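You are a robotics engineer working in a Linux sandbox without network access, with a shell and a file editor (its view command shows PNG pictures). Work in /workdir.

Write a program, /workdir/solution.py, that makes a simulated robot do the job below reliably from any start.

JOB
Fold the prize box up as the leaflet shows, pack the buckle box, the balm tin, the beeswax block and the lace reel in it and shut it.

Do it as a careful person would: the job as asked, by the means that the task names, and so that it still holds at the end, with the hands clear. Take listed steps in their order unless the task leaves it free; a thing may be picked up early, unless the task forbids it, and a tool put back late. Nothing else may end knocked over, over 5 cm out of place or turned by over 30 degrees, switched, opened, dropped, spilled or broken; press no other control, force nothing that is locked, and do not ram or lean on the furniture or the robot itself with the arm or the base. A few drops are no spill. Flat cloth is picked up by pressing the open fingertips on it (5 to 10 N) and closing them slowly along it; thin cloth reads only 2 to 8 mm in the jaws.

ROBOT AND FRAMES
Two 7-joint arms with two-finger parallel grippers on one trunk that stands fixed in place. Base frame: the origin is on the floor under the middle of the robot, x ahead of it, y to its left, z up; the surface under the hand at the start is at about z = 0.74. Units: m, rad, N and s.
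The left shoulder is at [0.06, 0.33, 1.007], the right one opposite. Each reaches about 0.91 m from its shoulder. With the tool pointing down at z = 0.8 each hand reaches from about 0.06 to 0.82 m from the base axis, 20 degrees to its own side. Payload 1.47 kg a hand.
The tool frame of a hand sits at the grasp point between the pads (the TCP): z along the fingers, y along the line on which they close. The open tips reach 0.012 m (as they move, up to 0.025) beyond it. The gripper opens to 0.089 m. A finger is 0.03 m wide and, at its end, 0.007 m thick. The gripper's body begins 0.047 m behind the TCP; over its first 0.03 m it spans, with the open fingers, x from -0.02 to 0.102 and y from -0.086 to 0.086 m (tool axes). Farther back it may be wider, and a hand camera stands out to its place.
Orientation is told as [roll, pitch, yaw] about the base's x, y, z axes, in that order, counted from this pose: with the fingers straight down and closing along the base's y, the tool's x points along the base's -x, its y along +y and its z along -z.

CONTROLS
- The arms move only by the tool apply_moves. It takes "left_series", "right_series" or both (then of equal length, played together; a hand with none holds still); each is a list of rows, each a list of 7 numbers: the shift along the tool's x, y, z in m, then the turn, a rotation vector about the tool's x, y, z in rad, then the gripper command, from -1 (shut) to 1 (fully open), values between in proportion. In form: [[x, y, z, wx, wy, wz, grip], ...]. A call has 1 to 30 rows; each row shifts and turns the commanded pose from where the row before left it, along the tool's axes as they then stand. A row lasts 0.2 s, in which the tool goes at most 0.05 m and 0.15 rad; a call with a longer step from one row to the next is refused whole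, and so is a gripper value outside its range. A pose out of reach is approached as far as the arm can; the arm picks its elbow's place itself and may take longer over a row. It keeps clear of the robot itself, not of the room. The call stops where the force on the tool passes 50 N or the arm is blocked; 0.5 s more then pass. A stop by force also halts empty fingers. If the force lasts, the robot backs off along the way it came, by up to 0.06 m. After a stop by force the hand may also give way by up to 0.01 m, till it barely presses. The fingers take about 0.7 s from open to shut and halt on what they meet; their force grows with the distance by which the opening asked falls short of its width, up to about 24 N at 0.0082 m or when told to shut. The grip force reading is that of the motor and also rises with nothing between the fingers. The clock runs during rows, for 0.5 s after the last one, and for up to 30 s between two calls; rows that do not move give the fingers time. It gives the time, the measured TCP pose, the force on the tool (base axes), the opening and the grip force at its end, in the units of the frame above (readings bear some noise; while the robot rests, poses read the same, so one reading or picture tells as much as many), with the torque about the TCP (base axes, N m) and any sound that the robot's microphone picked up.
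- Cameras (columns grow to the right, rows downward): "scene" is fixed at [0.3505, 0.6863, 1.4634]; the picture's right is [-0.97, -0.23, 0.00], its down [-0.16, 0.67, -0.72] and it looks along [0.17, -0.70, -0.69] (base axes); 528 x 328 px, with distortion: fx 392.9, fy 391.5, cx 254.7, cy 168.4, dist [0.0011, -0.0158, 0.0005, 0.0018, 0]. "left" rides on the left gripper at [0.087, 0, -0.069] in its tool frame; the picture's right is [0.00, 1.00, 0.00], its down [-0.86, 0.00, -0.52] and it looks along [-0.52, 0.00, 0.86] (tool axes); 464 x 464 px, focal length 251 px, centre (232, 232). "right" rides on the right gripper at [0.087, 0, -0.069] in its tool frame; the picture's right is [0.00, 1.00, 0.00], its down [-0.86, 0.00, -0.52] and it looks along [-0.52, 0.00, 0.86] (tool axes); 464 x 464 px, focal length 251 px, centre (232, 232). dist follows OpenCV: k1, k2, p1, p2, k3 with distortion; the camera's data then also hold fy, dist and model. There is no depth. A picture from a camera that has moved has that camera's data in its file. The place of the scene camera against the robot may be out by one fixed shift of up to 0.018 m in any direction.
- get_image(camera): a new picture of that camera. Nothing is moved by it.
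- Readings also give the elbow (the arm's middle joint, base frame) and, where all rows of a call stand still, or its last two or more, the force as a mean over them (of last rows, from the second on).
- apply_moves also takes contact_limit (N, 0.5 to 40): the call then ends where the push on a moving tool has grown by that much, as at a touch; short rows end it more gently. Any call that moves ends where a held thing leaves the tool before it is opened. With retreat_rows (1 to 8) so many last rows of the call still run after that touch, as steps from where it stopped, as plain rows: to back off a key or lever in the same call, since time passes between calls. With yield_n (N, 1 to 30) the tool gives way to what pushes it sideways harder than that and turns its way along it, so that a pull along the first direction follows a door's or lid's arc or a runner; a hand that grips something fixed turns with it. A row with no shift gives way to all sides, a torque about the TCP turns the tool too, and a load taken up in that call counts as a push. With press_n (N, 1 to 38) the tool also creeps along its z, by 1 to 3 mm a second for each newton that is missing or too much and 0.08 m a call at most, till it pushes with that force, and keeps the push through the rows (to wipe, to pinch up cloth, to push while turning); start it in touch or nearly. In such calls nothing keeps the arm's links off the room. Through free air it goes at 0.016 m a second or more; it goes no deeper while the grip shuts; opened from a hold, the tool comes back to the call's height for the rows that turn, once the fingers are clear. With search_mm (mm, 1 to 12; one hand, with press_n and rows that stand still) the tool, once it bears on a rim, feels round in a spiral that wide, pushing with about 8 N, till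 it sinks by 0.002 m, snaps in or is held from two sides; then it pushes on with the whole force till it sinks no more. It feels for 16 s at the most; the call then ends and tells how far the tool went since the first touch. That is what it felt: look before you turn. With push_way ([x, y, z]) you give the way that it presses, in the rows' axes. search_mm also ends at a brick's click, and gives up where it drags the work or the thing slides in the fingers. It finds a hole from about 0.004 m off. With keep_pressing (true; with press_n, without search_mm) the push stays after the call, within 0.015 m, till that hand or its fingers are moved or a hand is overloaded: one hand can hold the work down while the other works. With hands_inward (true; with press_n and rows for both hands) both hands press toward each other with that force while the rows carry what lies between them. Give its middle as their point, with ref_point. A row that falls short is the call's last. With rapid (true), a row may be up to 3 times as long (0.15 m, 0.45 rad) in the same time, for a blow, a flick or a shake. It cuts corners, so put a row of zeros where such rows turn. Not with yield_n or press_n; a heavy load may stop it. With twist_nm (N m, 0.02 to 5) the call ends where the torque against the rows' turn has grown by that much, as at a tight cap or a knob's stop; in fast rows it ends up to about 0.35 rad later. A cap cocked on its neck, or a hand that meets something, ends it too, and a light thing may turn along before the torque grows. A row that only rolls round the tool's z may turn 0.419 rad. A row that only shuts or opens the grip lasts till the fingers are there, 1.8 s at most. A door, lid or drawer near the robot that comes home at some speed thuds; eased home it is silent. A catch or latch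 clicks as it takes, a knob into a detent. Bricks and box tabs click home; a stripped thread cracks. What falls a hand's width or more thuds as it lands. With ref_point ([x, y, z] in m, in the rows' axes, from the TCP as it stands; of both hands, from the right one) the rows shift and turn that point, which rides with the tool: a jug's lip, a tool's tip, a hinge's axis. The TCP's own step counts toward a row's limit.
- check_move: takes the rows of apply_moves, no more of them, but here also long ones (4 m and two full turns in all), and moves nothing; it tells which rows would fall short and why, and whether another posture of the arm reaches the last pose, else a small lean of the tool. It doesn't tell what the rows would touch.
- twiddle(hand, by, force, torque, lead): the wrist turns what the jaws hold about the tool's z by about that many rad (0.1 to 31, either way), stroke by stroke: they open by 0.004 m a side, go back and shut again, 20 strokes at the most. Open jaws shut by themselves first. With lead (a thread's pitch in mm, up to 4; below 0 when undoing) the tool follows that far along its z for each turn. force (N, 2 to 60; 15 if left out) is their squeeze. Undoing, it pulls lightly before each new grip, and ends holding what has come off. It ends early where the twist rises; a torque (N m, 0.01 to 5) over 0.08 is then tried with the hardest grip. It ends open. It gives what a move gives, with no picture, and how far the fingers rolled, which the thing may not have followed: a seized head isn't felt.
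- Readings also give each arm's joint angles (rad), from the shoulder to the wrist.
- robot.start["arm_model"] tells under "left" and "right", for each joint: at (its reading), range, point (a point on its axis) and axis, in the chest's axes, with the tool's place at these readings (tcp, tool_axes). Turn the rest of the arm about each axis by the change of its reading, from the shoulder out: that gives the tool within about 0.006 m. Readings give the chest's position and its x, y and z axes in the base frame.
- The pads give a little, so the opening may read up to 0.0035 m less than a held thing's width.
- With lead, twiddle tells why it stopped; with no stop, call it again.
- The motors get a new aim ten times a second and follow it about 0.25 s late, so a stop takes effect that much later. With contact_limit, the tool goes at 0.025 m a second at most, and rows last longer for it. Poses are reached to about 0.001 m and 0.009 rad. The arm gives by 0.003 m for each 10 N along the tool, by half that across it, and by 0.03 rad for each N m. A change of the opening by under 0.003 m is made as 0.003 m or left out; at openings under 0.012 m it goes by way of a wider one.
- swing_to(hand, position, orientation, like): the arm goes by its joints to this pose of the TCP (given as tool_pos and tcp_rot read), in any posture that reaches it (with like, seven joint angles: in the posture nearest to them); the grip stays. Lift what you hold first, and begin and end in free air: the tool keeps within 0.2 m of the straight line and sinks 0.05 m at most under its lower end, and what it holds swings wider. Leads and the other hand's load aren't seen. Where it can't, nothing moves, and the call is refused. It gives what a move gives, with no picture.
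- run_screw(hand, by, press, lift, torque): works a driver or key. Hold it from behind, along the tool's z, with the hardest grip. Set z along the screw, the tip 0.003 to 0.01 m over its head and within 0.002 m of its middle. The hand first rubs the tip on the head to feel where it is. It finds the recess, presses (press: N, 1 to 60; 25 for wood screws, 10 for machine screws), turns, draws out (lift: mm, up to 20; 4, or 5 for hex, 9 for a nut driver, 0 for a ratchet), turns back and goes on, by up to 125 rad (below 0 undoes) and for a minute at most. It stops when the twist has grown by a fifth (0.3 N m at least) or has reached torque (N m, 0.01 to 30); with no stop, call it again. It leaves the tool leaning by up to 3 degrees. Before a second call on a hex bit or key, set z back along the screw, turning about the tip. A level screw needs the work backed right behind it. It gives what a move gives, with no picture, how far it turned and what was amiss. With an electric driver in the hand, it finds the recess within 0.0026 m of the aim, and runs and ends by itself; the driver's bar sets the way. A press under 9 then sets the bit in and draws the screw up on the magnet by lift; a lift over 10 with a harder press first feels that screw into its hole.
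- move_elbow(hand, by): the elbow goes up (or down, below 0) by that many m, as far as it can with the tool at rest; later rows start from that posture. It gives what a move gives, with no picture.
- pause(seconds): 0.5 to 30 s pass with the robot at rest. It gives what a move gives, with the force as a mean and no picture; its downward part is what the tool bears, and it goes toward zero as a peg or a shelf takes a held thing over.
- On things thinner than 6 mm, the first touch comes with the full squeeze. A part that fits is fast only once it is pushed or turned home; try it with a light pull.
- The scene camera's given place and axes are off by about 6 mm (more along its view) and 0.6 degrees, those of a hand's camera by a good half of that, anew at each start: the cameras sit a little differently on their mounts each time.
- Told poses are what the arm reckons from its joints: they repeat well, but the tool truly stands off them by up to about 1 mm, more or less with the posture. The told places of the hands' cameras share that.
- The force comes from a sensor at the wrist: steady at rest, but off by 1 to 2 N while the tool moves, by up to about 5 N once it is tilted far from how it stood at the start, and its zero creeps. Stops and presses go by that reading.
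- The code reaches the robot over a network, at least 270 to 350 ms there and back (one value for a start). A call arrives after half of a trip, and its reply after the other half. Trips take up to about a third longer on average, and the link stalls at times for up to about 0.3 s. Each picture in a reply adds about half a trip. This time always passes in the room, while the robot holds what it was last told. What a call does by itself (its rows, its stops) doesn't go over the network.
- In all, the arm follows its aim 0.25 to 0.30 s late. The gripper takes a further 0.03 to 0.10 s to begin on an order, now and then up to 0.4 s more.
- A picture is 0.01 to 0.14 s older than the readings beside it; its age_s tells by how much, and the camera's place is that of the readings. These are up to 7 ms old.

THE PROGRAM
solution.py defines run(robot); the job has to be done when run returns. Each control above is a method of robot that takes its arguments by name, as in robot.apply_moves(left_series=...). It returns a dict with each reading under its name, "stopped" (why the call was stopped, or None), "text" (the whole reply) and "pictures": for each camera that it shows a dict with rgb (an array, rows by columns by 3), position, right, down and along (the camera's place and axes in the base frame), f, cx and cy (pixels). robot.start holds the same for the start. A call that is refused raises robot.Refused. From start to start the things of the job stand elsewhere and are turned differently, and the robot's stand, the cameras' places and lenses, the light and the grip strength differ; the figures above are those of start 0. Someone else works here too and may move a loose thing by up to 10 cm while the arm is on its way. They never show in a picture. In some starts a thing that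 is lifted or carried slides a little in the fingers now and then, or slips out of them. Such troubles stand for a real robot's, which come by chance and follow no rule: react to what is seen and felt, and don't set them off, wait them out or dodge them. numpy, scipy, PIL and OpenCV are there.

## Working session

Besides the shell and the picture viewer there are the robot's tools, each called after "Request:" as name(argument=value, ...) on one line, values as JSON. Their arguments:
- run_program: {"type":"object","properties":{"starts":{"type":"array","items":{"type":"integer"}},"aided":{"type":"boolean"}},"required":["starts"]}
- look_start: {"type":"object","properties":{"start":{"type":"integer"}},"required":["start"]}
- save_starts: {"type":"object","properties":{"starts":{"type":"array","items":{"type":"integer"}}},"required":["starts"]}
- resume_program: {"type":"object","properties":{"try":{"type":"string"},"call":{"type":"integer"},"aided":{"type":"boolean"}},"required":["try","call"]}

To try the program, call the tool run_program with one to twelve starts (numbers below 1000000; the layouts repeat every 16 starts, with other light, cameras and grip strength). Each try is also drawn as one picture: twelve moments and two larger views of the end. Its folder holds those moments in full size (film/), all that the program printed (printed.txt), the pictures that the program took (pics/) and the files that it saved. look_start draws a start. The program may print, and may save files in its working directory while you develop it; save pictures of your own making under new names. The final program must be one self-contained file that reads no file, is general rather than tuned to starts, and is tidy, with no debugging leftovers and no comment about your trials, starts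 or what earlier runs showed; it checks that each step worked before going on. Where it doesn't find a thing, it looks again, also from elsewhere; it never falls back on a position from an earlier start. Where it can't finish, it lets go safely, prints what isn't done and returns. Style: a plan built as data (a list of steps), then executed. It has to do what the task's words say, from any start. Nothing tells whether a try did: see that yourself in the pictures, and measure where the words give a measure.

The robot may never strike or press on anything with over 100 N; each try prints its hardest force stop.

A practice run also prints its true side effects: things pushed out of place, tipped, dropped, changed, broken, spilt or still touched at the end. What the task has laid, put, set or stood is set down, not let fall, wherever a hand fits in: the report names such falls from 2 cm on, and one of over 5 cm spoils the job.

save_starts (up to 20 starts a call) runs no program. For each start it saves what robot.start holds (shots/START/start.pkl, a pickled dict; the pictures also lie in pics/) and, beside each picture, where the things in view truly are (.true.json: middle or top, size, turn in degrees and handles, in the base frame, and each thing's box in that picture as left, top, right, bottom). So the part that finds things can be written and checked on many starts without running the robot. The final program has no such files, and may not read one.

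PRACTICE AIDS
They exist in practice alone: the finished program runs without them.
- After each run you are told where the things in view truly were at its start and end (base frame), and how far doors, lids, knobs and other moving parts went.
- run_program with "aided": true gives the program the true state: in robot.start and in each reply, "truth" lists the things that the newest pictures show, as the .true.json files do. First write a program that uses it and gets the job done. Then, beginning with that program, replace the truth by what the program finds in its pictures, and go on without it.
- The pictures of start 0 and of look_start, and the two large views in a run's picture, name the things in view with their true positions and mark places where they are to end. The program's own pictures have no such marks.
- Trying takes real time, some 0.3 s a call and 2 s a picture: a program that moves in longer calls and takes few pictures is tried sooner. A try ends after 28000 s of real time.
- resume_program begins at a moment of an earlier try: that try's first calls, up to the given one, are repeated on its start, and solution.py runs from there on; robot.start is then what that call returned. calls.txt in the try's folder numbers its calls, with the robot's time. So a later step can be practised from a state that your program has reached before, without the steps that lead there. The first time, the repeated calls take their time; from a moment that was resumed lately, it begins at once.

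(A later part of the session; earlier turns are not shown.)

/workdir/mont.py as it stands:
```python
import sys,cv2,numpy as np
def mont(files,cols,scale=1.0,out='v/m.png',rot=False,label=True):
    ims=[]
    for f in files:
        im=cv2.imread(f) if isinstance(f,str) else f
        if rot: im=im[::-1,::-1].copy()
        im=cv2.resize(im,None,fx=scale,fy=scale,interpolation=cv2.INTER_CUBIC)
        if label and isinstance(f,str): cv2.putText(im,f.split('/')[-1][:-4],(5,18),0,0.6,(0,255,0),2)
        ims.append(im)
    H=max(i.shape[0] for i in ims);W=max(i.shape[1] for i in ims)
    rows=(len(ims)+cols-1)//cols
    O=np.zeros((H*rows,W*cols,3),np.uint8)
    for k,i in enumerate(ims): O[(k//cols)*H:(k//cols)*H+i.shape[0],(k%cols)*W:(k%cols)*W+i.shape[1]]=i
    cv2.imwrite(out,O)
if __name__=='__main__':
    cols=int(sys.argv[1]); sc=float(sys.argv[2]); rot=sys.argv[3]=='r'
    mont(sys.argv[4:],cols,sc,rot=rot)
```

```bash
cd /workdir && sed -n 1,420p solution.py
```

```text
"""Folds the prize box, packs the four things in it and shuts it.

The job is the list PLAN at the end of this file. For each step the box is slid to a place where both hands can
work on it, the step is carried out, and pictures from the hands' cameras show whether it is done or needs another go.
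The parts, in order: motion (Arms), seeing (Eyes), places for the box (Station), skills (Hands), the plan (Job).
"""
import re
from collections import namedtuple
from contextlib import suppress
from itertools import cycle, product

import cv2
import numpy as np
from scipy.ndimage import binary_fill_holes, distance_transform_edt
from scipy.spatial.transform import Rotation

# Lengths are in mm and angles in degrees, except where the robot is spoken to.
HANDS = ("left", "right")
SIGN = {"left": -1, "right": 1}
OTHER = {"left": "right", "right": "left"}
OUT = {"left": 180, "right": 0}
TABLE = 740.0
TIP = 24.5                      # shut finger tips beyond the TCP
SIDE = 15.0                     # half the width of a finger
NOSE = np.array([(x, y, z) for x in (-SIDE, SIDE) for y, z in ((6.5, 0), (-6.5, 0), (13, -7), (-13, -7))])
SHOULDER = {"left": np.array([60.0, 330.0]), "right": np.array([60.0, -330.0])}
SHOULDER_HEIGHT = 1007.0
WRIST = 250.0                   # up the tool from the tips
NEAREST, REACH = 218.0, 695.0   # of the wrist from the shoulder, on the level
DOWN = np.diag([-1.0, 1.0, -1.0])
UP = np.array([0.0, 0.0, 1.0])


def vec(*a):
    return np.array(a, float)


def sin(a):
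    return np.sin(np.radians(a))


def cos(a):
    return np.cos(np.radians(a))


def way(heading):
    return vec(cos(heading), sin(heading), 0)


def turn(rotvec):
    return Rotation.from_rotvec(np.radians(rotvec)).as_matrix()


def grip_for(width):
    return width / 44.35 - 1


def tips_beyond(width):
    """How far open finger tips reach beyond shut ones."""
    return np.interp(grip_for(width), [-1, -0.5, 0, 0.5, 1], [24.5, 25, 23.3, 19.3, 12.1]) - TIP


def wrap(a, middle=0.0):
    return (a - middle + 180.0) % 360.0 - 180.0 + middle


def outward(hand, place):
    """The heading from the hand's shoulder to the place, within the range of its wrist."""
    x, y = place[:2] - SHOULDER[hand]
    return np.degrees(np.arctan2(y, x)) + (360 if hand == "left" else 0)


def within_reach(hand, pose):
    """The pose, drawn toward the shoulder till the elbow stays well bent."""
    x, y, z = pose.tip - WRIST * pose.axes[:, 2] - (*SHOULDER[hand], SHOULDER_HEIGHT)
    return pose.moved(vec(x, y, 0) * min(0, np.sqrt((REACH - 15) ** 2 - z ** 2) / np.hypot(x, y) - 1))


class Pose:
    """A hand: where its shut tips are, the heading of its camera side, its lean and its grip."""

    def __init__(self, tip, heading, lean=(0, 0, 0), grip=-1.0):
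        self.tip, self.heading, self.lean, self.grip = vec(*tip), heading, vec(*lean), grip

    @property
    def axes(self):
        return turn(np.cross(UP, self.lean)) @ turn(UP * (self.heading - 180)) @ DOWN

    @property
    def tcp(self):
        return self.tip - TIP * self.axes[:, 2]

    def turned(self, axes):
        """This pose with these tool axes; its heading stays within half a turn."""
        back = -axes[:, 2]
        lean = vec(back[0], back[1], 0) * np.degrees(np.arccos(min(back[2], 1))) / max(np.hypot(*back[:2]), 1e-9)
        side = turn(-np.cross(UP, lean)) @ axes[:, 0]
        return self.but(heading=wrap(np.degrees(np.arctan2(side[1], side[0])), self.heading), lean=lean)

    def but(self, **changes):
        return Pose(**{**vars(self), **changes})

    def moved(self, by):
        return self.but(tip=self.tip + by)

    def at_height(self, z):
        return self.but(tip=vec(self.tip[0], self.tip[1], TABLE + z))

    def toward(self, other, s):
        return Pose(self.tip + s * (other.tip - self.tip), self.heading + s * (other.heading - self.heading),
                    self.lean + s * (other.lean - self.lean), other.grip)


class Frame:
    """The box's own frame: x to its right side, y to its lid, z up from the table."""

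    def __init__(self, x, y, yaw):
        self.place, self.origin, self.yaw, self.axes = vec(x, y, yaw), vec(x, y, TABLE), yaw, turn(UP * yaw)

    def point(self, p):
        return self.origin + np.asarray(p, float) @ self.axes.T

    def local(self, p):
        return (np.asarray(p, float) - self.origin) @ self.axes

    def pose(self, p, heading, lean=(0, 0, 0), grip=-1.0, by=(0, 0, 0)):
        """The pose that puts the hand's point `by` (tool axes, from the tips) at p."""
        pose = Pose(self.point(p), heading + self.yaw, self.axes @ vec(*lean), grip)
        return pose.moved(-pose.axes @ vec(*by))

    def touch(self, p, normal, heading, lean=(0, 0, 0)):
        """Shut fingers that touch, at p, a face with this outward normal."""
        depth = -NOSE @ self.pose(p, heading, lean).axes.T @ (self.axes @ normal)
        share = np.exp((depth - depth.max()) / 0.7)
        return self.pose(p, heading, lean, by=share @ NOSE / share.sum())

    def pad(self, p, heading, out, width, lean):
        """Open fingers that lean toward `out`, with the tip of the pad on that side at p."""
        side = np.sign(way(heading - 90) @ way(out))
        return self.pose(p, heading, way(out) * lean, grip_for(width), by=(0, side * width / 2, tips_beyond(width)))


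class Trouble(Exception):
    pass


class Arms:
    """Plays waypoints as rows and keeps track of the commanded poses, which the robot does not tell."""

    READING = np.diag([0.6, 0.6, 0.6, 0.3, 0.3, 0.3]) ** 2

    def __init__(self, robot):
        self.robot, self.reply, self.pose, self.doubt = robot, robot.start, {}, {}
        self.zero, self.clicks = dict.fromkeys(HANDS, 0.0), 0
        for hand in HANDS:
            roll = np.degrees(self.reply[hand + "_joint angles"][6])
            grip = -1.0 if self.width(hand) < 4 else min(1.0, grip_for(self.width(hand)))
            self.pose[hand] = Pose((0, 0, 0), 330 + roll if hand == "left" else 40 - roll, grip=grip)
            self.restart(hand)

    def ask(self, control, **arguments):
        self.reply = getattr(self.robot, control)(**arguments)
        self.clicks += self.reply["text"].count("click")

    def measured(self, hand):
        axes = Rotation.from_euler("xyz", self.reply[hand + "_tcp_rot"]).as_matrix() @ DOWN
        return self.pose[hand].turned(axes).but(tip=1000 * vec(*self.reply[hand + "_tool_pos"]) + TIP * axes[:, 2])

    def restart(self, hand):
        self.pose[hand], self.doubt[hand] = self.measured(hand), self.READING.copy()

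    def track(self, hand, went):
        """Kalman step: in free air the reading shows where the commanded pose lies."""
        carry = np.eye(6)
        carry[:3, 3:] = np.radians(np.cross(went, np.eye(3)))
        self.doubt[hand] = doubt = carry @ self.doubt[hand] @ carry.T + 0.01 * self.READING
        pose, seen = self.pose[hand], self.measured(hand)
        miss = vec(*seen.tip - pose.tip, *Rotation.from_matrix(seen.axes @ pose.axes.T).as_rotvec(degrees=True))
        if np.linalg.norm(self.force(hand)) < 1.2:
            gain = doubt @ np.linalg.inv(doubt + self.READING)
            fix = gain @ miss
            self.pose[hand] = pose.moved(fix[:3]).turned(turn(fix[3:]) @ pose.axes)
            self.doubt[hand] = doubt - gain @ doubt

    def force(self, hand):
        return vec(*self.reply[hand + "_ft_force"]) - self.zero[hand]

    def tare(self, hand):
        self.zero[hand] = self.zero[hand] + self.force(hand)

    def width(self, hand):
        return 1000 * self.reply[hand + "_width"]

    def sample(self, paths):
        """Poses row by row for {hand: [(pose, mm per row), ...]}; a hand that is done waits."""
        series = {}
        for hand, path in paths.items():
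            now, poses = self.pose[hand], []
            for goal, step in path:
                swing = abs(goal.heading - now.heading) + np.linalg.norm(goal.lean - now.lean)
                shift = max(np.linalg.norm(goal.tcp - now.tcp), np.linalg.norm(goal.tip - now.tip))
                n = max(1, int(np.ceil(max(shift / step, swing / 8.4) - 1e-6)))
                poses += [now.toward(goal, (i + 1) / n) for i in range(n)]
                now = goal
            series[hand] = poses
        n = max(map(len, series.values()))
        return {hand: poses + poses[-1:] * (n - len(poses)) for hand, poses in series.items()}

    def rows(self, hand, poses):
        rows = []
        for a, b in zip([self.pose[hand]] + poses, poses):
            shift = a.axes.T @ (b.tcp - a.tcp) / 1000
            rows.append([float(v) for v in (*shift, *Rotation.from_matrix(a.axes.T @ b.axes).as_rotvec(), b.grip)])
        return rows

    def move(self, paths, laden=False, **options):
        """Plays the paths; gives False where a contact_limit ended them."""
        series = self.sample(paths)
        while any(series.values()):
            part, before = {hand: poses[:30] for hand, poses in series.items()}, dict(self.pose)
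            self.ask("apply_moves", **{h + "_series": self.rows(h, p) for h, p in part.items()}, **options)
            self.pose.update({hand: poses[-1] for hand, poses in part.items()})
            stopped = self.reply["stopped"]
            short = [hand for hand in part if hand + " hand out of reach" in self.reply["text"]]
            for hand in HANDS if stopped or short else ():
                self.restart(hand)
            if stopped and "left the tool" in stopped and not laden:
                row = int(re.search(r"row (\d+)", stopped)[1])      # open fingers only grazed the card: go on
                series = self.sample({h: at(12, *series[h][row:] or series[h][-1:]) if h in series else at(5, before[h])
                                      for h in HANDS})
            elif stopped and "as much as was asked" in stopped:
                return False
            elif stopped or short:
                raise Trouble(stopped or "the " + short[0] + " hand did not reach its place")
            else:
                for hand in part:
                    self.track(hand, self.pose[hand].tip - before[hand].tip)
                series = {hand: poses[30:] for hand, poses in series.items()}
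        return True

    def pause(self, seconds):
        self.ask("pause", seconds=seconds)

    def unwind(self, hand, pose):
        """Swings to the pose with the elbow over the arm, if that has wandered to the side or locked straight."""
        joints = self.reply[hand + "_joint angles"]
        if abs(joints[2]) > 0.6 or joints[3] < 0.5:
            out = outward(hand, pose.tip)
            like = np.radians([SIGN[hand] * wrap(out), 0, 0, 120, 0, 50, SIGN[hand] * (out - pose.heading)])
            self.ask("swing_to", hand=hand, position=(pose.tcp / 1000).tolist(), like=like.tolist(),
                     orientation=Rotation.from_matrix(pose.axes @ DOWN).as_euler("xyz").tolist())
            self.pose[hand] = pose.but(grip=self.pose[hand].grip)
            self.restart(hand)

    def travel(self, hand, goal, z):
        """The path to above the goal that keeps at least z over the table."""
        return at(48, *[pose.at_height(max(z, pose.tip[2] - TABLE)) for pose in (self.pose[hand], goal)])


def at(step, *poses):
    return [(pose, step) for pose in poses]



def strip(x0, x1, y0, y1):
    return [(x0, y0), (x1, y0), (x1, y1), (x0, y1)]


def panels():
    """The flat blank: for each panel its parent, a point of its hinge, the way it points and its outline."""
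    found = {
        "base": (None, (0, 0), 0, strip(-91.5, 91.5, -76.5, 76.5)),
        "front wall": ("base", (0, -76.5), 270, strip(-91.5, 91.5, -76.5, -125.5)),
        "wall top": ("front wall", (0, -125.5), 270, strip(-90, 90, -125.5, -132.2)),
        "inner wall": ("wall top", (0, -132.2), 270, [(88.5, -132.2), (86, -179), (-86, -179), (-88.5, -132.2)]),
        "back wall": ("base", (0, 76.5), 90, strip(-91.5, 91.5, 76.5, 126)),
        "lid": ("back wall", (0, 126), 90, strip(-87, 87, 126, 269)),
        "flap": ("lid", (0, 269), 90, [(81, 269), (70, 309), (-70, 309), (-81, 269)])}
    for hand, s in SIGN.items():
        for name, parent, hinge, out, outline in (
                (" side", "base", (91.5, 0), OUT[hand], strip(91.5, 140.5, -73.2, 73.2)),
                (" front ear", hand + " side", (0, -73.2), 270,
                 [(93, -73.2), (139.5, -73.2), (138.5, -113), (128, -132), (94, -132)]),
                (" back ear", hand + " side", (0, 73.2), 90,
                 [(93, 73.2), (139.5, 73.2), (138.5, 111), (128, 128.5), (94, 128.5)]),
                (" wing", "lid", (87, 0), OUT[hand],
                 [(87, 129), (103, 140), (117, 156), (126, 175), (126, 245.5), (87, 262.5)]),
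                (" tab", "inner wall", (0, -179), 270, strip(33, 69, -179, -181.8))):
            found[hand + name] = (parent, (s * hinge[0], hinge[1]), out, [(s * x, y) for x, y in outline])
    return found


PANELS = panels()
# The rolled front shows best by the inner rim of its top; so its model leans in as far as that rim.
LOCKED = {"front wall": 100, "wall top": 80, "inner wall": 90, "left side": 90, "right side": 90,
          "left front ear": 125, "right front ear": 125}


def rim_marks(pitch=5.0):
    """Marks along the rims of all panels: the panel's number, the place and the step to the next mark."""
    marks = []
    for number, (_, _, _, outline) in enumerate(PANELS.values()):
        for a, b in zip(outline, outline[1:] + outline[:1]):
            a, b = vec(*a, 1.5), vec(*b, 1.5)
            n = max(1, round(np.linalg.norm(b - a) / pitch))
            marks += [(number, a + (b - a) * (i + 0.5) / n, (b - a) / n) for i in range(n)]
    return map(np.array, zip(*marks))


OWNER, MARKS, STEPS = rim_marks()
CUT = np.array([name.endswith(("side", "ear", "wing", "flap")) for name in PANELS])[OWNER]
EAR = np.array([name.endswith("ear") for name in PANELS])[OWNER]


def sample(image, pixels):
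    pixels = pixels.astype(np.float32)
    found = cv2.remap(image, pixels.reshape(len(pixels), -1, 2), None, cv2.INTER_LINEAR)
    return found.reshape(pixels.shape[:-1] + image.shape[2:])


def grown(mask, px):
    """The mask grown by so many pixels, or shrunk if that is below zero."""
    disc = cv2.getStructuringElement(cv2.MORPH_ELLIPSE, (2 * abs(px) + 1,) * 2)
    return (cv2.dilate if px > 0 else cv2.erode)(mask.astype(np.uint8), disc) > 0


def unclipped(channel, guess):
    """A colour channel, with the guess in those places where too much light has clipped it."""
    return channel + np.clip((channel - 238) / 14, 0, 1) * np.maximum(guess - channel, 0)


class Camera:
    def __init__(self, position, axes, focal=250.0, centre=(232, 232)):
        self.position, self.axes, self.focal, self.centre = position, axes, focal, vec(*centre)

    def pixels(self, points):
        d = (points - self.position) @ self.axes
        return self.focal * d[..., :2] / np.maximum(d[..., 2:], 20.0) + self.centre

    def places(self, pixels, z):
        """Where the rays of these pixels meet the plane z above the table."""
        flat = (pixels - self.centre) / self.focal
        rays = np.concatenate([flat, np.ones_like(flat[..., :1])], -1) @ self.axes.T
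        return self.position + rays * (TABLE + z - self.position[2]) / np.minimum(rays[..., 2:], -0.05)

    def reseated(self, mount):
        return Camera(self.position + self.axes @ mount[:3], self.axes @ turn(mount[3:]), self.focal, self.centre)


class View:
    """A hand's picture. Its shade is high on wood and lower on card, whatever the wood's grain."""

    def __init__(self, hand, picture, mount):
        self.hand, axes = hand, np.array([picture["right"], picture["down"], picture["along"]], float).T
        self.told = Camera(1000 * vec(*picture["position"]), axes, picture["f"], (picture["cx"], picture["cy"]))
        self.camera = self.told.reseated(mount)
        self.rgb = cv2.GaussianBlur(picture["rgb"].astype(np.float32), (0, 0), 0.7)
        high, highest = np.percentile(self.rgb[:300, :, 0], (92, 99.7))
        if highest - high < 7:          # red piles up at this camera's white level
            self.rgb *= 255 / (highest + 1)
        red, green, blue = self.rgb.transpose(2, 0, 1)
        green = unclipped(green, 1.45 * blue * (blue < 225))
        red = unclipped(red, 1.25 * green * (blue < 225))
        wood = np.maximum(red + 0.5 * green - 0.85 * blue, 0)
        wood /= np.percentile(wood[:280], 88) + 1
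        self.shade = np.log(wood + 0.15)
        bright = self.rgb.max(2)
        clear = ~grown(grown(bright < 0.33 * np.percentile(bright, 90), -3), 8)
        clear[:4] = clear[385:] = clear[:, :4] = clear[:, -4:] = False
        self.clear = clear.astype(np.float32)
        brown = (red - blue > 0.16 * red) & (green > blue) & (red > 0.97 * green)
        self.brown, self.tan = brown.astype(np.float32), (brown & (wood > 0.42)).astype(np.float32)
        groove = cv2.dilate(cv2.morphologyEx(self.shade, cv2.MORPH_BLACKHAT, np.ones((5, 5))), np.ones((3, 3)))
        wide = cv2.dilate(groove, np.ones((3, 3)))
        grain = np.median(np.append(wide[:280][brown[:280]], 0.02))
        self.dark, self.faint = np.clip((groove - 0.09) / 0.05, -1, 1), np.clip((wide / grain - 3) / 1.5, -1, 1)

    def steps(self, pixels, normals, reach):
        """How the shade rises along each normal, at offsets of up to `reach` pixels."""
        offsets = np.arange(-reach - 1.5, reach + 1.6, 0.5)
        pixels = pixels[:, None] + offsets[:, None] * normals[:, None]
        line, brown = sample(self.shade, pixels), sample(self.brown, pixels)
        return offsets[3:-3], (line[:, 6:] - line[:, :-6]) * (brown[:, :-6] > 0.5)


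class Box:
    """The box as it is believed to stand: its frame and the angles of its hinges."""

    def __init__(self, frame, angles=()):
        self.frame, self.angles = frame, {**dict.fromkeys(PANELS, 0.0), **dict(angles)}
        placed = {None: (frame.axes, frame.origin)}
        for name, (parent, hinge, out, _) in PANELS.items():
            (axes, origin), hinge = placed[parent], vec(*hinge, 1.5)
            bent = axes @ turn(way(out - 90) * self.angles[name]) if self.angles[name] else axes
            placed[name] = (bent, origin + (axes - bent) @ hinge)
        self.axes, self.origins = map(np.array, zip(*[placed[name] for name in PANELS]))

    def folded(self, angles):
        return Box(self.frame, {**self.angles, **angles})

    @property
    def top(self):
        return max(self.marks()[:, 2].max() - TABLE, 52.0)

    @property
    def covered(self):
        return self.angles["back wall"] + self.angles["lid"] > 150

    def marks(self, which=slice(None), offset=0.0):
        owner = OWNER[which]
        return np.einsum("nij,nj->ni", self.axes[owner], MARKS[which] + offset) + self.origins[owner]

    def rims(self, camera):
        """The marks' pixels, the rims' normals there and the pixels from mark to mark."""
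        pixels = camera.pixels(self.marks())
        along = camera.pixels(self.marks(offset=STEPS)) - pixels
        length = np.linalg.norm(along, axis=1) + 1e-6
        return pixels, along[:, ::-1] * (1, -1) / length[:, None], length

    def silhouette(self, camera):
```

```bash
cd /workdir && python - <<'E'
import glob,cv2
from mont import mont
ims=[]
for k in (-4,-1):
  for s in [3008, 3009, 3010, 3011, 4016, 4017, 4018, 4019]:
    f=sorted(glob.glob(f'runs/078_start{s}/pics/*_right.png'))[k]
    im=cv2.imread(f)[:300].copy(); cv2.putText(im,f"{s} {f.split('/')[-1]}",(5,18),0,0.6,(0,255,0),2); ims.append(im)
mont(ims,4,0.9)
E
cat runs/078_start*/printed.txt; grep -n -i "left the tool\|thud" runs/078_start3011/calls.txt | cut -c1-300; ls runs/078_start3011/pics/*.png | xargs -n1 basename | tr '\n' ' '; grep -n -i "stop" runs/078_start*/calls.txt runs/077_start*/calls.txt | cut -c1-220 | head -20; head -5 runs/078_start3011/calls.txt | cut -c1-300
```

```text
pack the balm tin: stopped in row 5 (left hand): the held thing left the tool; the commanded pose is now the measured one
000_left.png 000_right.png 000_scene.png 004_left.png 005_right.png 009_left.png 010_right.png 024_right.png 027_right.png 039_right.png 041_left.png 044_right.png 047_right.png 082_right.png 085_right.png 117_right.png 119_right.png 136_right.png 138_right.png 157_right.png 160_right.png 212_right.png 214_right.png 221_right.png 230_right.png 232_right.png 241_right.png 243_right.png 251_right.png 280_right.png 282_right.png 309_right.png 311_right.png 318_right.png 344_right.png 346_right.png 354_right.png 357_right.png 359_left.png 361_left.png 364_left.png 370_right.png 373_left.png 375_left.png 379_left.png 387_right.png 389_left.png 391_left.png 393_left.png 395_left.png 398_left.png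 400_left.png 403_left.png 409_right.png 412_left.png 414_left.png 417_left.png 424_right.png 426_left.png 428_left.png 431_left.png 438_right.png 457_right.png 459_right.png 463_right.png 1 2.1 s apply_moves
2 6.8 s swing_to
3 7.1 s get_image
4 7.7 s get_image
5 10.6 s apply_moves
```

View /workdir/v/m.png

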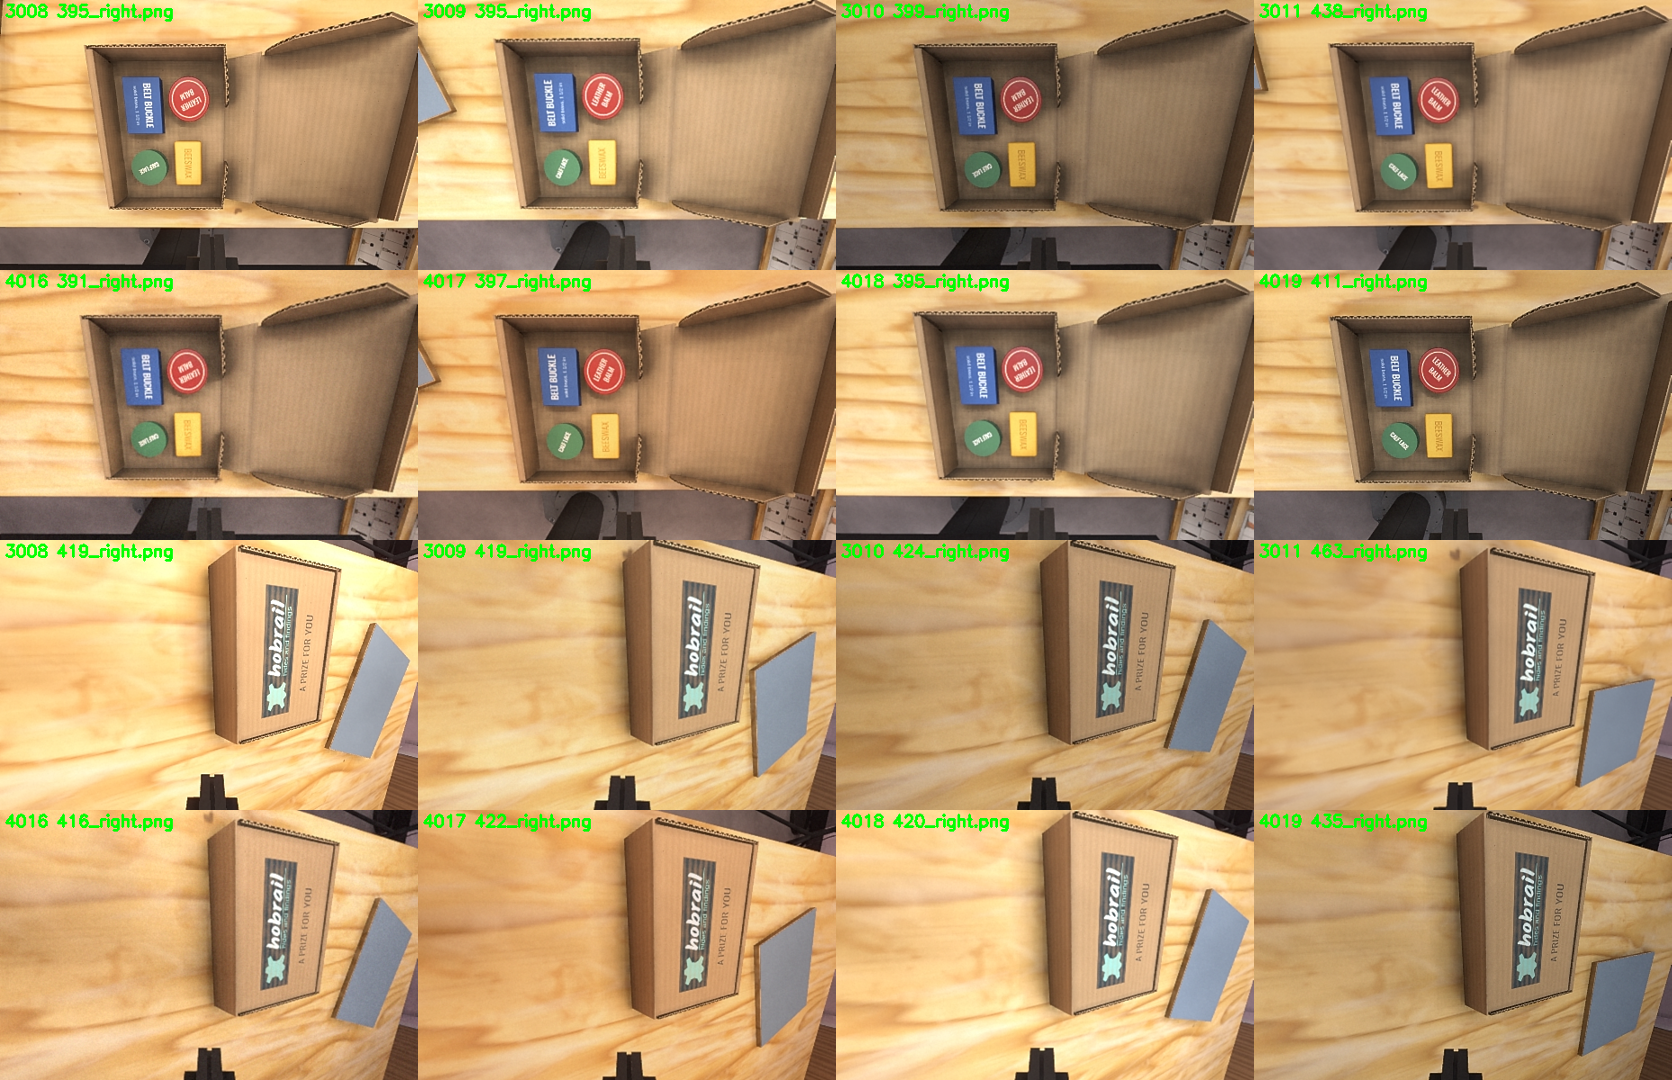

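```bash
cd /workdir && grep -n "def pack" -A175 solution.py | sed -n 1,260p | cut -d- -f2- | head -5; grep -n "^class \|    def " solution.py | sed -n 55,140p
```

```text
846:    def packed(self, thing):
        """Whether the thing has been set down in its own quarter of the tray, and not on another one."""
        seen, frame = self.things[thing], self.box.frame
        if not seen or seen.miss > ODD or thing in self.fell:
            return False
569:    def __init__(self, views):
587:    def room(self, places):
596:class Thing:
602:    def __init__(self, name, size, spot, *colours):
607:    def extent(self, yaw, rays=RAYS):
613:    def distance(self, offsets, yaw):
618:    def body(self, yaw):
623:    def match(self, pixels, camera, level):
637:    def patches(self, score, thresholds, camera, level):
651:    def find(self, view, level, face=0):
664:    def blots(self, view):
700:class Eyes:
703:    def __init__(self, arms):
711:    def view(self, hand):
714:    def go(self, **goals):
721:    def aside(self, hand):
727:    def over_box(self, hand, heading, spot=(0, 60), lean=13):
734:    def survey(self):
751:    def calibrate(self):
760:    def look(self, states=()):
780:    def lid_angle(self):
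787:    def in_tray(self, place, margin=0):
790:    def level(self, place):
794:    def spot(self, thing, views, height=None):
805:    def seek(self, thing):
823:    def pinpoint(self, thing, views):
833:    def from_walls(self, places, inside=True):
840:    def from_others(self, places, thing):
846:    def packed(self, thing):
866:class Station:
869:    def __init__(self, yaws, area, wrists, overhang=None, then=None):
874:    def wants(self, ground, places):
888:    def cost(self, ground, places):
894:    def goal(self, ground, frame):
969:class Hands:
972:    def __init__(self, arms, eyes):
977:    def frame(self):
980:    def angle(self, panel):
983:    def expect(self, angles):
988:    def travel(self, hand, goal, z=None):
991:    def press(self, poses, forces, **meanwhile):
1006:    def hold(self, hand, spot, lean, heading, force, **meanwhile):
1009:    def drag(self, places):
1027:    def pinch(self, hand, spot, heading, **meanwhile):
1035:    def unpinch(self, hand):
1039:    def slide(self, places):
1053:    def catch(self, hand, pad, edge, out, holder, push, lying, on_table=True):
1083:    def fold(self, panel, hand, heading, hinge, length, holder, top, seconds):
1087:        def pad(p, width=50, lean=4.5):
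1090:        def under(angle, r, width=50):
1093:        def arc(end):
1118:    def crease(self, hand, heading, hinge, out, r, top, seconds):
1122:        def behind(angle, off=0):
1126:        def reached():
1145:    def further(self, panel, goal, first):
1152:    def raise_side(self, hand):
1158:    def turn_ears(self, hand):
1162:        def behind(end, angle, off=0):
1179:    def square(self):
1181:        def beside(hand, angle, off=0):
1189:    def lift_front(self, holder):
1193:        def pad(p, width=56):
1200:        def outer(wall, top, inner, r):
1216:    def roll_front(self):
1226:        def on(wall, top, inner, r=35, off=0):
1231:        def before(wall, off=0):
1244:    def push_front(self, hinge):
1275:    def lock_front(self):
1283:    def behind_lid(self, wall, lid, off=0, r=120):
1291:    def raise_back(self):
1293:        def tipped(angle):
1304:    def lay_back(self):
1306:        def inside(wall, off=0):
1318:    def raise_wing(self, hand):
1324:    def raise_flap(self):
1329:    def finger_room(self, thing, places, heading, opening):
1339:    def grasp(self, thing, seen):
1354:    def nudge(self, thing, heading, lean):
1379:    def pick(self, thing):
1416:    def free_spot(self, thing, heading, opening):
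1425:    def pack(self, things):
1447:    def shut(self):
1451:        def front(z, off=0, y=-78):
1454:        def flap(lid, fold, r=31, off=0):
1457:        def lid(wall, fold):
1479:    def let_go(self):
```

```bash
cd /workdir && P=runs/078_start3011/pics; python mont.py 4 0.8 n $P/373_left.png $P/375_left.png $P/379_left.png $P/387_right.png $P/389_left.png $P/391_left.png $P/393_left.png $P/395_left.png && sed -n 1329,1515p solution.py; grep -n -i "truth\|open(\|pickle\|debug\|imwrite\|start [0-9]\|trial\|TODO" solution.py; awk 'length>120' solution.py | wc -l; python -m pyflakes solution.py 2>&1 | head
```

```text
    def finger_room(self, thing, places, heading, opening):
        """The room that is left round the fingers when they stand that far open at these places."""
        fingers = places[..., None, :] + [side * (opening / 2 + 5) * way(heading + 90) + along * way(heading)
                                          for side in (-1, 1) for along in (-10, 0, 10)]
        room = np.minimum(self.eyes.from_walls(fingers, self.eyes.in_tray(places)) - 2,
                          self.eyes.from_others(fingers, thing))
        if places[..., 2].max() < TABLE + 2:        # it lies on the bare table, maybe beside the board
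            room = np.minimum(room, np.maximum(self.eyes.ground.room(fingers[..., :2]), 0) + 3)
        return room.min(-1) - 6

    def grasp(self, thing, seen):
        """The best way to take the thing: the hand's heading and lean, the width that it grips and its opening."""
        out, ways = outward("left", seen.place), []
        for angle, lean, spare in product(range(0, 360, 15 if thing.round else 90), range(0, 28, 2), (24, 16, 8)):
            heading, across = wrap(seen.yaw + 90 + angle, out), not thing.round and angle % 180 > 0
            width, wrist = thing.size[int(across)], seen.place - WRIST * sin(lean) * way(heading)
            opening = min(88, width + spare)
            if abs(heading - 360) < 115 and abs(heading - out) < 150 and stretch("left", wrist[None, :2]) < 0:
                cramped = max(0, 3 - self.finger_room(thing, seen.place, heading, opening))
                ways.append((lean + 12 * across + 5 * cramped - 0.5 * spare + 0.02 * abs(heading - 400),
                             heading, lean, width, opening))
        if not ways:
            raise Trouble("the " + thing.name + " is out of reach")
        return min(ways)[1:]

    def nudge(self, thing, heading, lean):
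        """Presses lightly on a thing that leans, stands on edge or is hemmed in, and draws it into the clear."""
        eyes, seen = self.eyes, self.eyes.things[thing]
        if seen.miss > ODD:
            shifts = np.array([36 * way(seen.yaw + angle) for angle in (90, -90)])
        else:
            shifts = np.array([far * way(angle) for angle in range(0, 360, 15) for far in (18, 27, 36)])
        ends = seen.place + shifts
        walls = eyes.from_walls(ends, eyes.in_tray(seen.place, 10))
        room = np.minimum(walls, eyes.from_others(ends, thing) + 25 * (seen.place[2] > TABLE + 16)) + 0.1 * walls
        pose = Pose(seen.place + 16 * UP, heading, -lean * way(heading))
        self.move({"left": self.travel("left", pose, 100) + at(15, pose.at_height(82))})
        if self.move({"left": at(4, pose)}, contact_limit=2):
            eyes.empty.append(seen.place)
            return
        top, shift = self.arms.pose["left"].moved(-3 * UP), shifts[room.argmax()]
        on_edge = top.tip[2] > seen.place[2] + 26
        end = top.moved(shift - 4 * UP * on_edge)
        self.move({"left": at(2, top) + at(3, end) + at(20, end.at_height(90))})
        if on_edge and not eyes.in_tray(seen.place, 10):        # it may only have slid along: tip it from behind
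            end = top.moved(1.2 * shift + UP)
            self.move({"left": at(20, top.at_height(90)) + at(8, top.moved(-5 * UP)) + at(4, end)
                       + at(20, end.at_height(90))})
        eyes.handled[thing] = end.at_height(0).tip

    def pick(self, thing):
        """Takes the thing between the left fingers; gives their lean and its width."""
        arms, eyes = self.arms, self.eyes
        for height in (80, 150, 150):
            above, seen = eyes.seek(thing), None
            heading, lean, width, _ = self.grasp(thing, eyes.things[thing])
            if eyes.things[thing].miss > ODD:
                break
            aslant = around(eyes.things[thing].place, arms.pose["left"].heading, lean, width, 88)
            self.move({"left": self.travel("left", aslant, height)})
            seen = eyes.pinpoint(thing, (above, eyes.view("left")))
            if seen:
                heading, lean, width, opening = self.grasp(thing, seen)
                break
        if not seen or self.finger_room(thing, seen.place, heading, opening) < -4:
            self.nudge(thing, heading, lean)
            raise Trouble("the " + thing.name + " could not be taken as it lay")
        pose = around(seen.place, heading, lean, width, opening)
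        self.move({"left": self.travel("left", pose, 80) + at(15, pose.moved(30 * UP))})
        if not self.move({"left": at(5, pose)}, contact_limit=6) and arms.pose["left"].tip[2] > pose.tip[2] + 10:
            raise Trouble("the fingers met something on their way down")
        close = eyes.view("left")
        now = thing.find(close, lambda place: seen.place[2] - TABLE)
        if now and np.linalg.norm(now.place - seen.place) > 12:
            now = eyes.pinpoint(thing, (above, close))      # its height may have been misjudged
            if not now or abs(now.place[2] - seen.place[2]) > 20:
                raise Trouble("the " + thing.name + " has been moved")
            self.move({"left": at(4, pose.moved(UP * (now.place - seen.place)))}, contact_limit=6)
        pose = arms.pose["left"].but(grip=grip_for(width - 10))
        self.move({"left": at(5, pose.but(grip=grip_for(width + 5)), pose, pose, pose)})
        eyes.handled[thing] = seen.place
        if eyes.in_tray(seen.place):
            eyes.things[thing] = None
        if abs(arms.width("left") - width) > 5:
            raise Trouble("the " + thing.name + " is not between the fingers")
        return lean, width

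    def free_spot(self, thing, heading, opening):
        """The thing's spot in the tray, shifted a little if it or the fingers lack room there."""
        shifts = np.array(list(product(range(-8, 9), range(-8, 9), [0])))
        spots = self.frame.point(shifts + (*thing.spot, 3))
        body = spots[:, None] + thing.body(self.frame.yaw)
        room = np.min([self.eyes.from_walls(body).min(1) - 7, self.eyes.from_others(body, thing).min(1),
                       self.finger_room(thing, spots, heading, opening)], 0)
        return spots[(np.minimum(room, 4) - 0.1 * np.linalg.norm(shifts, axis=1)).argmax()]

    def pack(self, things):
        """Carries the unpacked thing with the clearest spot there, lowers it till it bears and lets it go."""
        eyes = self.eyes
        thing = max(things, key=lambda t: (not eyes.packed(t), eyes.from_others(self.frame.point((*t.spot, 3)), t)))
        lean, width = self.pick(thing)
        heading = self.frame.yaw + (540 if width < thing.size[0] else 450 if lean else 630)
        pose = around(self.free_spot(thing, heading, width + 7), heading, lean, width, width - 10)
        try:
            self.move({"left": self.travel("left", pose, 80) + at(15, pose.moved(30 * UP))}, laden=True)
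            for _ in range(2):
                if self.arms.measured("left").tip[2] > pose.tip[2] + 5:
                    self.move({"left": at(4, pose.moved(-8 * UP))}, laden=True, contact_limit=3)
        except Trouble:
            eyes.fell.add(thing)
            raise
        finally:
            eyes.handled[thing] = place = self.arms.pose["left"].at_height(0).tip
            eyes.things[thing] = Sighting(ODD + 1, place, 0)
        eyes.fell.discard(thing)
        pose = self.arms.pose["left"].but(grip=grip_for(width + 7))
        self.move({"left": at(3, pose, pose, pose) + at(20, pose.at_height(90))})

    def shut(self):
        """The right hand brings the lid over; the left steadies the box and tucks the flap in behind the front wall."""
        arms, frame = self.arms, self.frame

        def front(z, off=0, y=-78):
            return frame.touch((0, y - off, z), vec(0, -1, 0), 630, (0, -25, 0))

        def flap(lid, fold, r=31, off=0):
            return frame.touch(*skin(BACK, 90, (49.5, 90), (143, lid), (r, fold), off=off), 630, (0, -25, 0))

        def lid(wall, fold):
            return self.behind_lid(wall, fold, r=np.interp(fold, [10, 50], [120, 75]))

        first = self.behind_lid(min(30, self.angle("back wall") - 3), 2, 20)
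        self.move({"right": self.travel("right", first, 215) + at(25, first),
                   "left": self.travel("left", front(40, 8), 90) + at(25, front(40, 8)) + at(4, front(40, 0.5))})
        self.move({"right": at(12, *[lid(*k) for k in ((32, 2), (45, 4), (60, 6), (75, 8), (88, 8), (91, 15), (92, 22),
                                                       (92, 30), (92, 38), (92, 46), (91, 54), (90, 62))])})
        ready = flap(62, 55, 31, 6)
        self.move({"left": at(12, front(40, 32), front(40, 32).at_height(ready.tip[2] - TABLE + 3), ready)})
        for tucks in (((62, 65), (62, 78)), ((62, 90), (63, 100)), ((66, 104, 29), (70, 104, 25))):
            self.move({"left": at(4, *[flap(*k) for k in tucks]), "right": at(3, lid(90, tucks[-1][0]))})
        self.move({"right": at(2, lid(90, 78)), "left": at(3, front(67, 0, -64))})
        self.move({"left": at(6, front(67, 14), front(46, 14), front(46, 0.5))})
        for _ in range(2):      # once let go, the back wall springs back a little and lifts the lid
            self.move({"right": at(2, lid(90, 84), lid(90, 88), lid(90, 91.5))})
            arms.pause(6)
            self.move({"right": at(4, arms.pose["right"].moved(20 * UP))})
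        self.move({"left": at(6, front(46, 15))})
        self.eyes.box = self.eyes.box.folded({"front wall": 90, "wall top": 90})
        self.expect({"back wall": 88, "lid": 91})

    def let_go(self):
        """Opens the fingers a little where they hold something, and draws both hands back along their tools."""
        arms = self.arms
        if arms.width("left") > 25 and arms.pose["left"].grip < grip_for(arms.width("left") - 4):
            self.move({"left": at(5, arms.pose["left"].at_height(0))}, laden=True, contact_limit=3)
        poses = {hand: arms.measured(hand) for hand in HANDS}
        for hand, pose in poses.items():
            if pose.grip < grip_for(arms.width(hand) - 1):
                poses[hand] = pose.but(grip=min(1.0, grip_for(arms.width(hand) + 16)))
        self.move({hand: at(3, pose, pose, pose)
                   + at(10, pose.moved(-pose.axes[:, 2] * max(0, TABLE + 90 - pose.tip[2])))
                   for hand, pose in poses.items()})

    def withdraw(self):
        """Lets go and takes the hands to their own sides, one at a time, as far as each can."""
        with suppress(Trouble, self.arms.robot.Refused):
            self.let_go()
        for hand in ("left", "right", "left"):
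            goal = self.eyes.aside(hand).but(grip=self.arms.pose[hand].grip)
            with suppress(Trouble, self.arms.robot.Refused):
                self.move({hand: self.travel(hand, goal)}, contact_limit=15)
            with suppress(self.arms.robot.Refused):
                self.arms.unwind(hand, goal)


TRIES = 12      # for each step
EARS = 55       # an ear turned this far is pushed the rest of the way by its wall
Step = namedtuple("Step", "name station act done states")


def fold_step(name, station, act, wanted, tried=range(0, 126, 5)):
    """A step that is done when the panels rest within the wanted angles."""
    return Step(name, station, act, lambda eyes: all(low <= eyes.box.angles[panel] <= high
                                                     for panel, (low, high) in wanted.items()),
                [[{panel: angle} for angle in tried] for panel in wanted])


0
python3.13: No module named pyflakes
```

View /workdir/v/m.png

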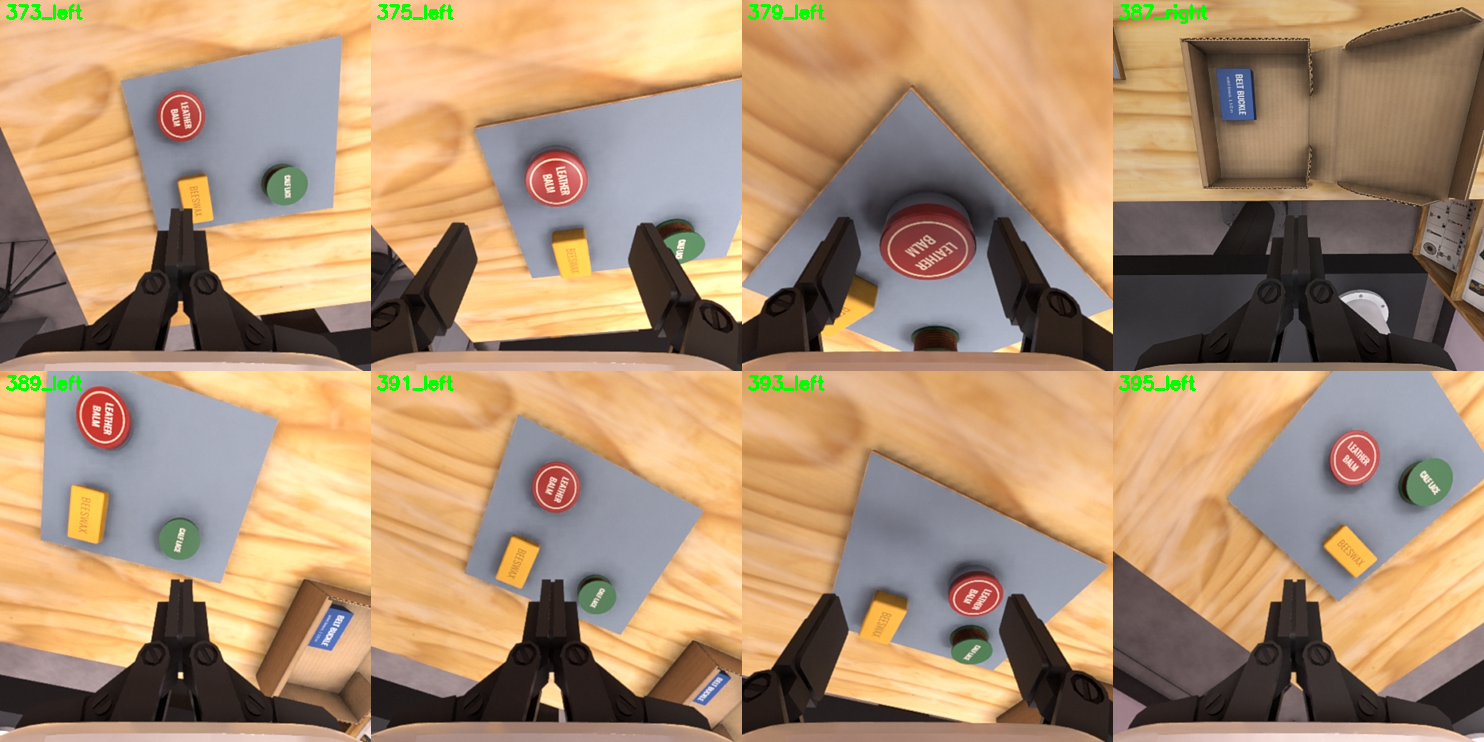

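```bash
cd /workdir && cmp solution.py runs/078_start4019/solution.py && cmp solution.py runs/077_start2004/solution.py && echo "solution.py is the file that was tried" && grep -H . runs/077_start*/printed.txt runs/078_start*/printed.txt
```

```text
solution.py is the file that was tried
runs/077_start2013/printed.txt:pack the balm tin: the balm tin has been moved
runs/077_start2015/printed.txt:pack the balm tin: the balm tin has been moved
runs/078_start3011/printed.txt:pack the balm tin: stopped in row 5 (left hand): the held thing left the tool; the commanded pose is now the measured one
```

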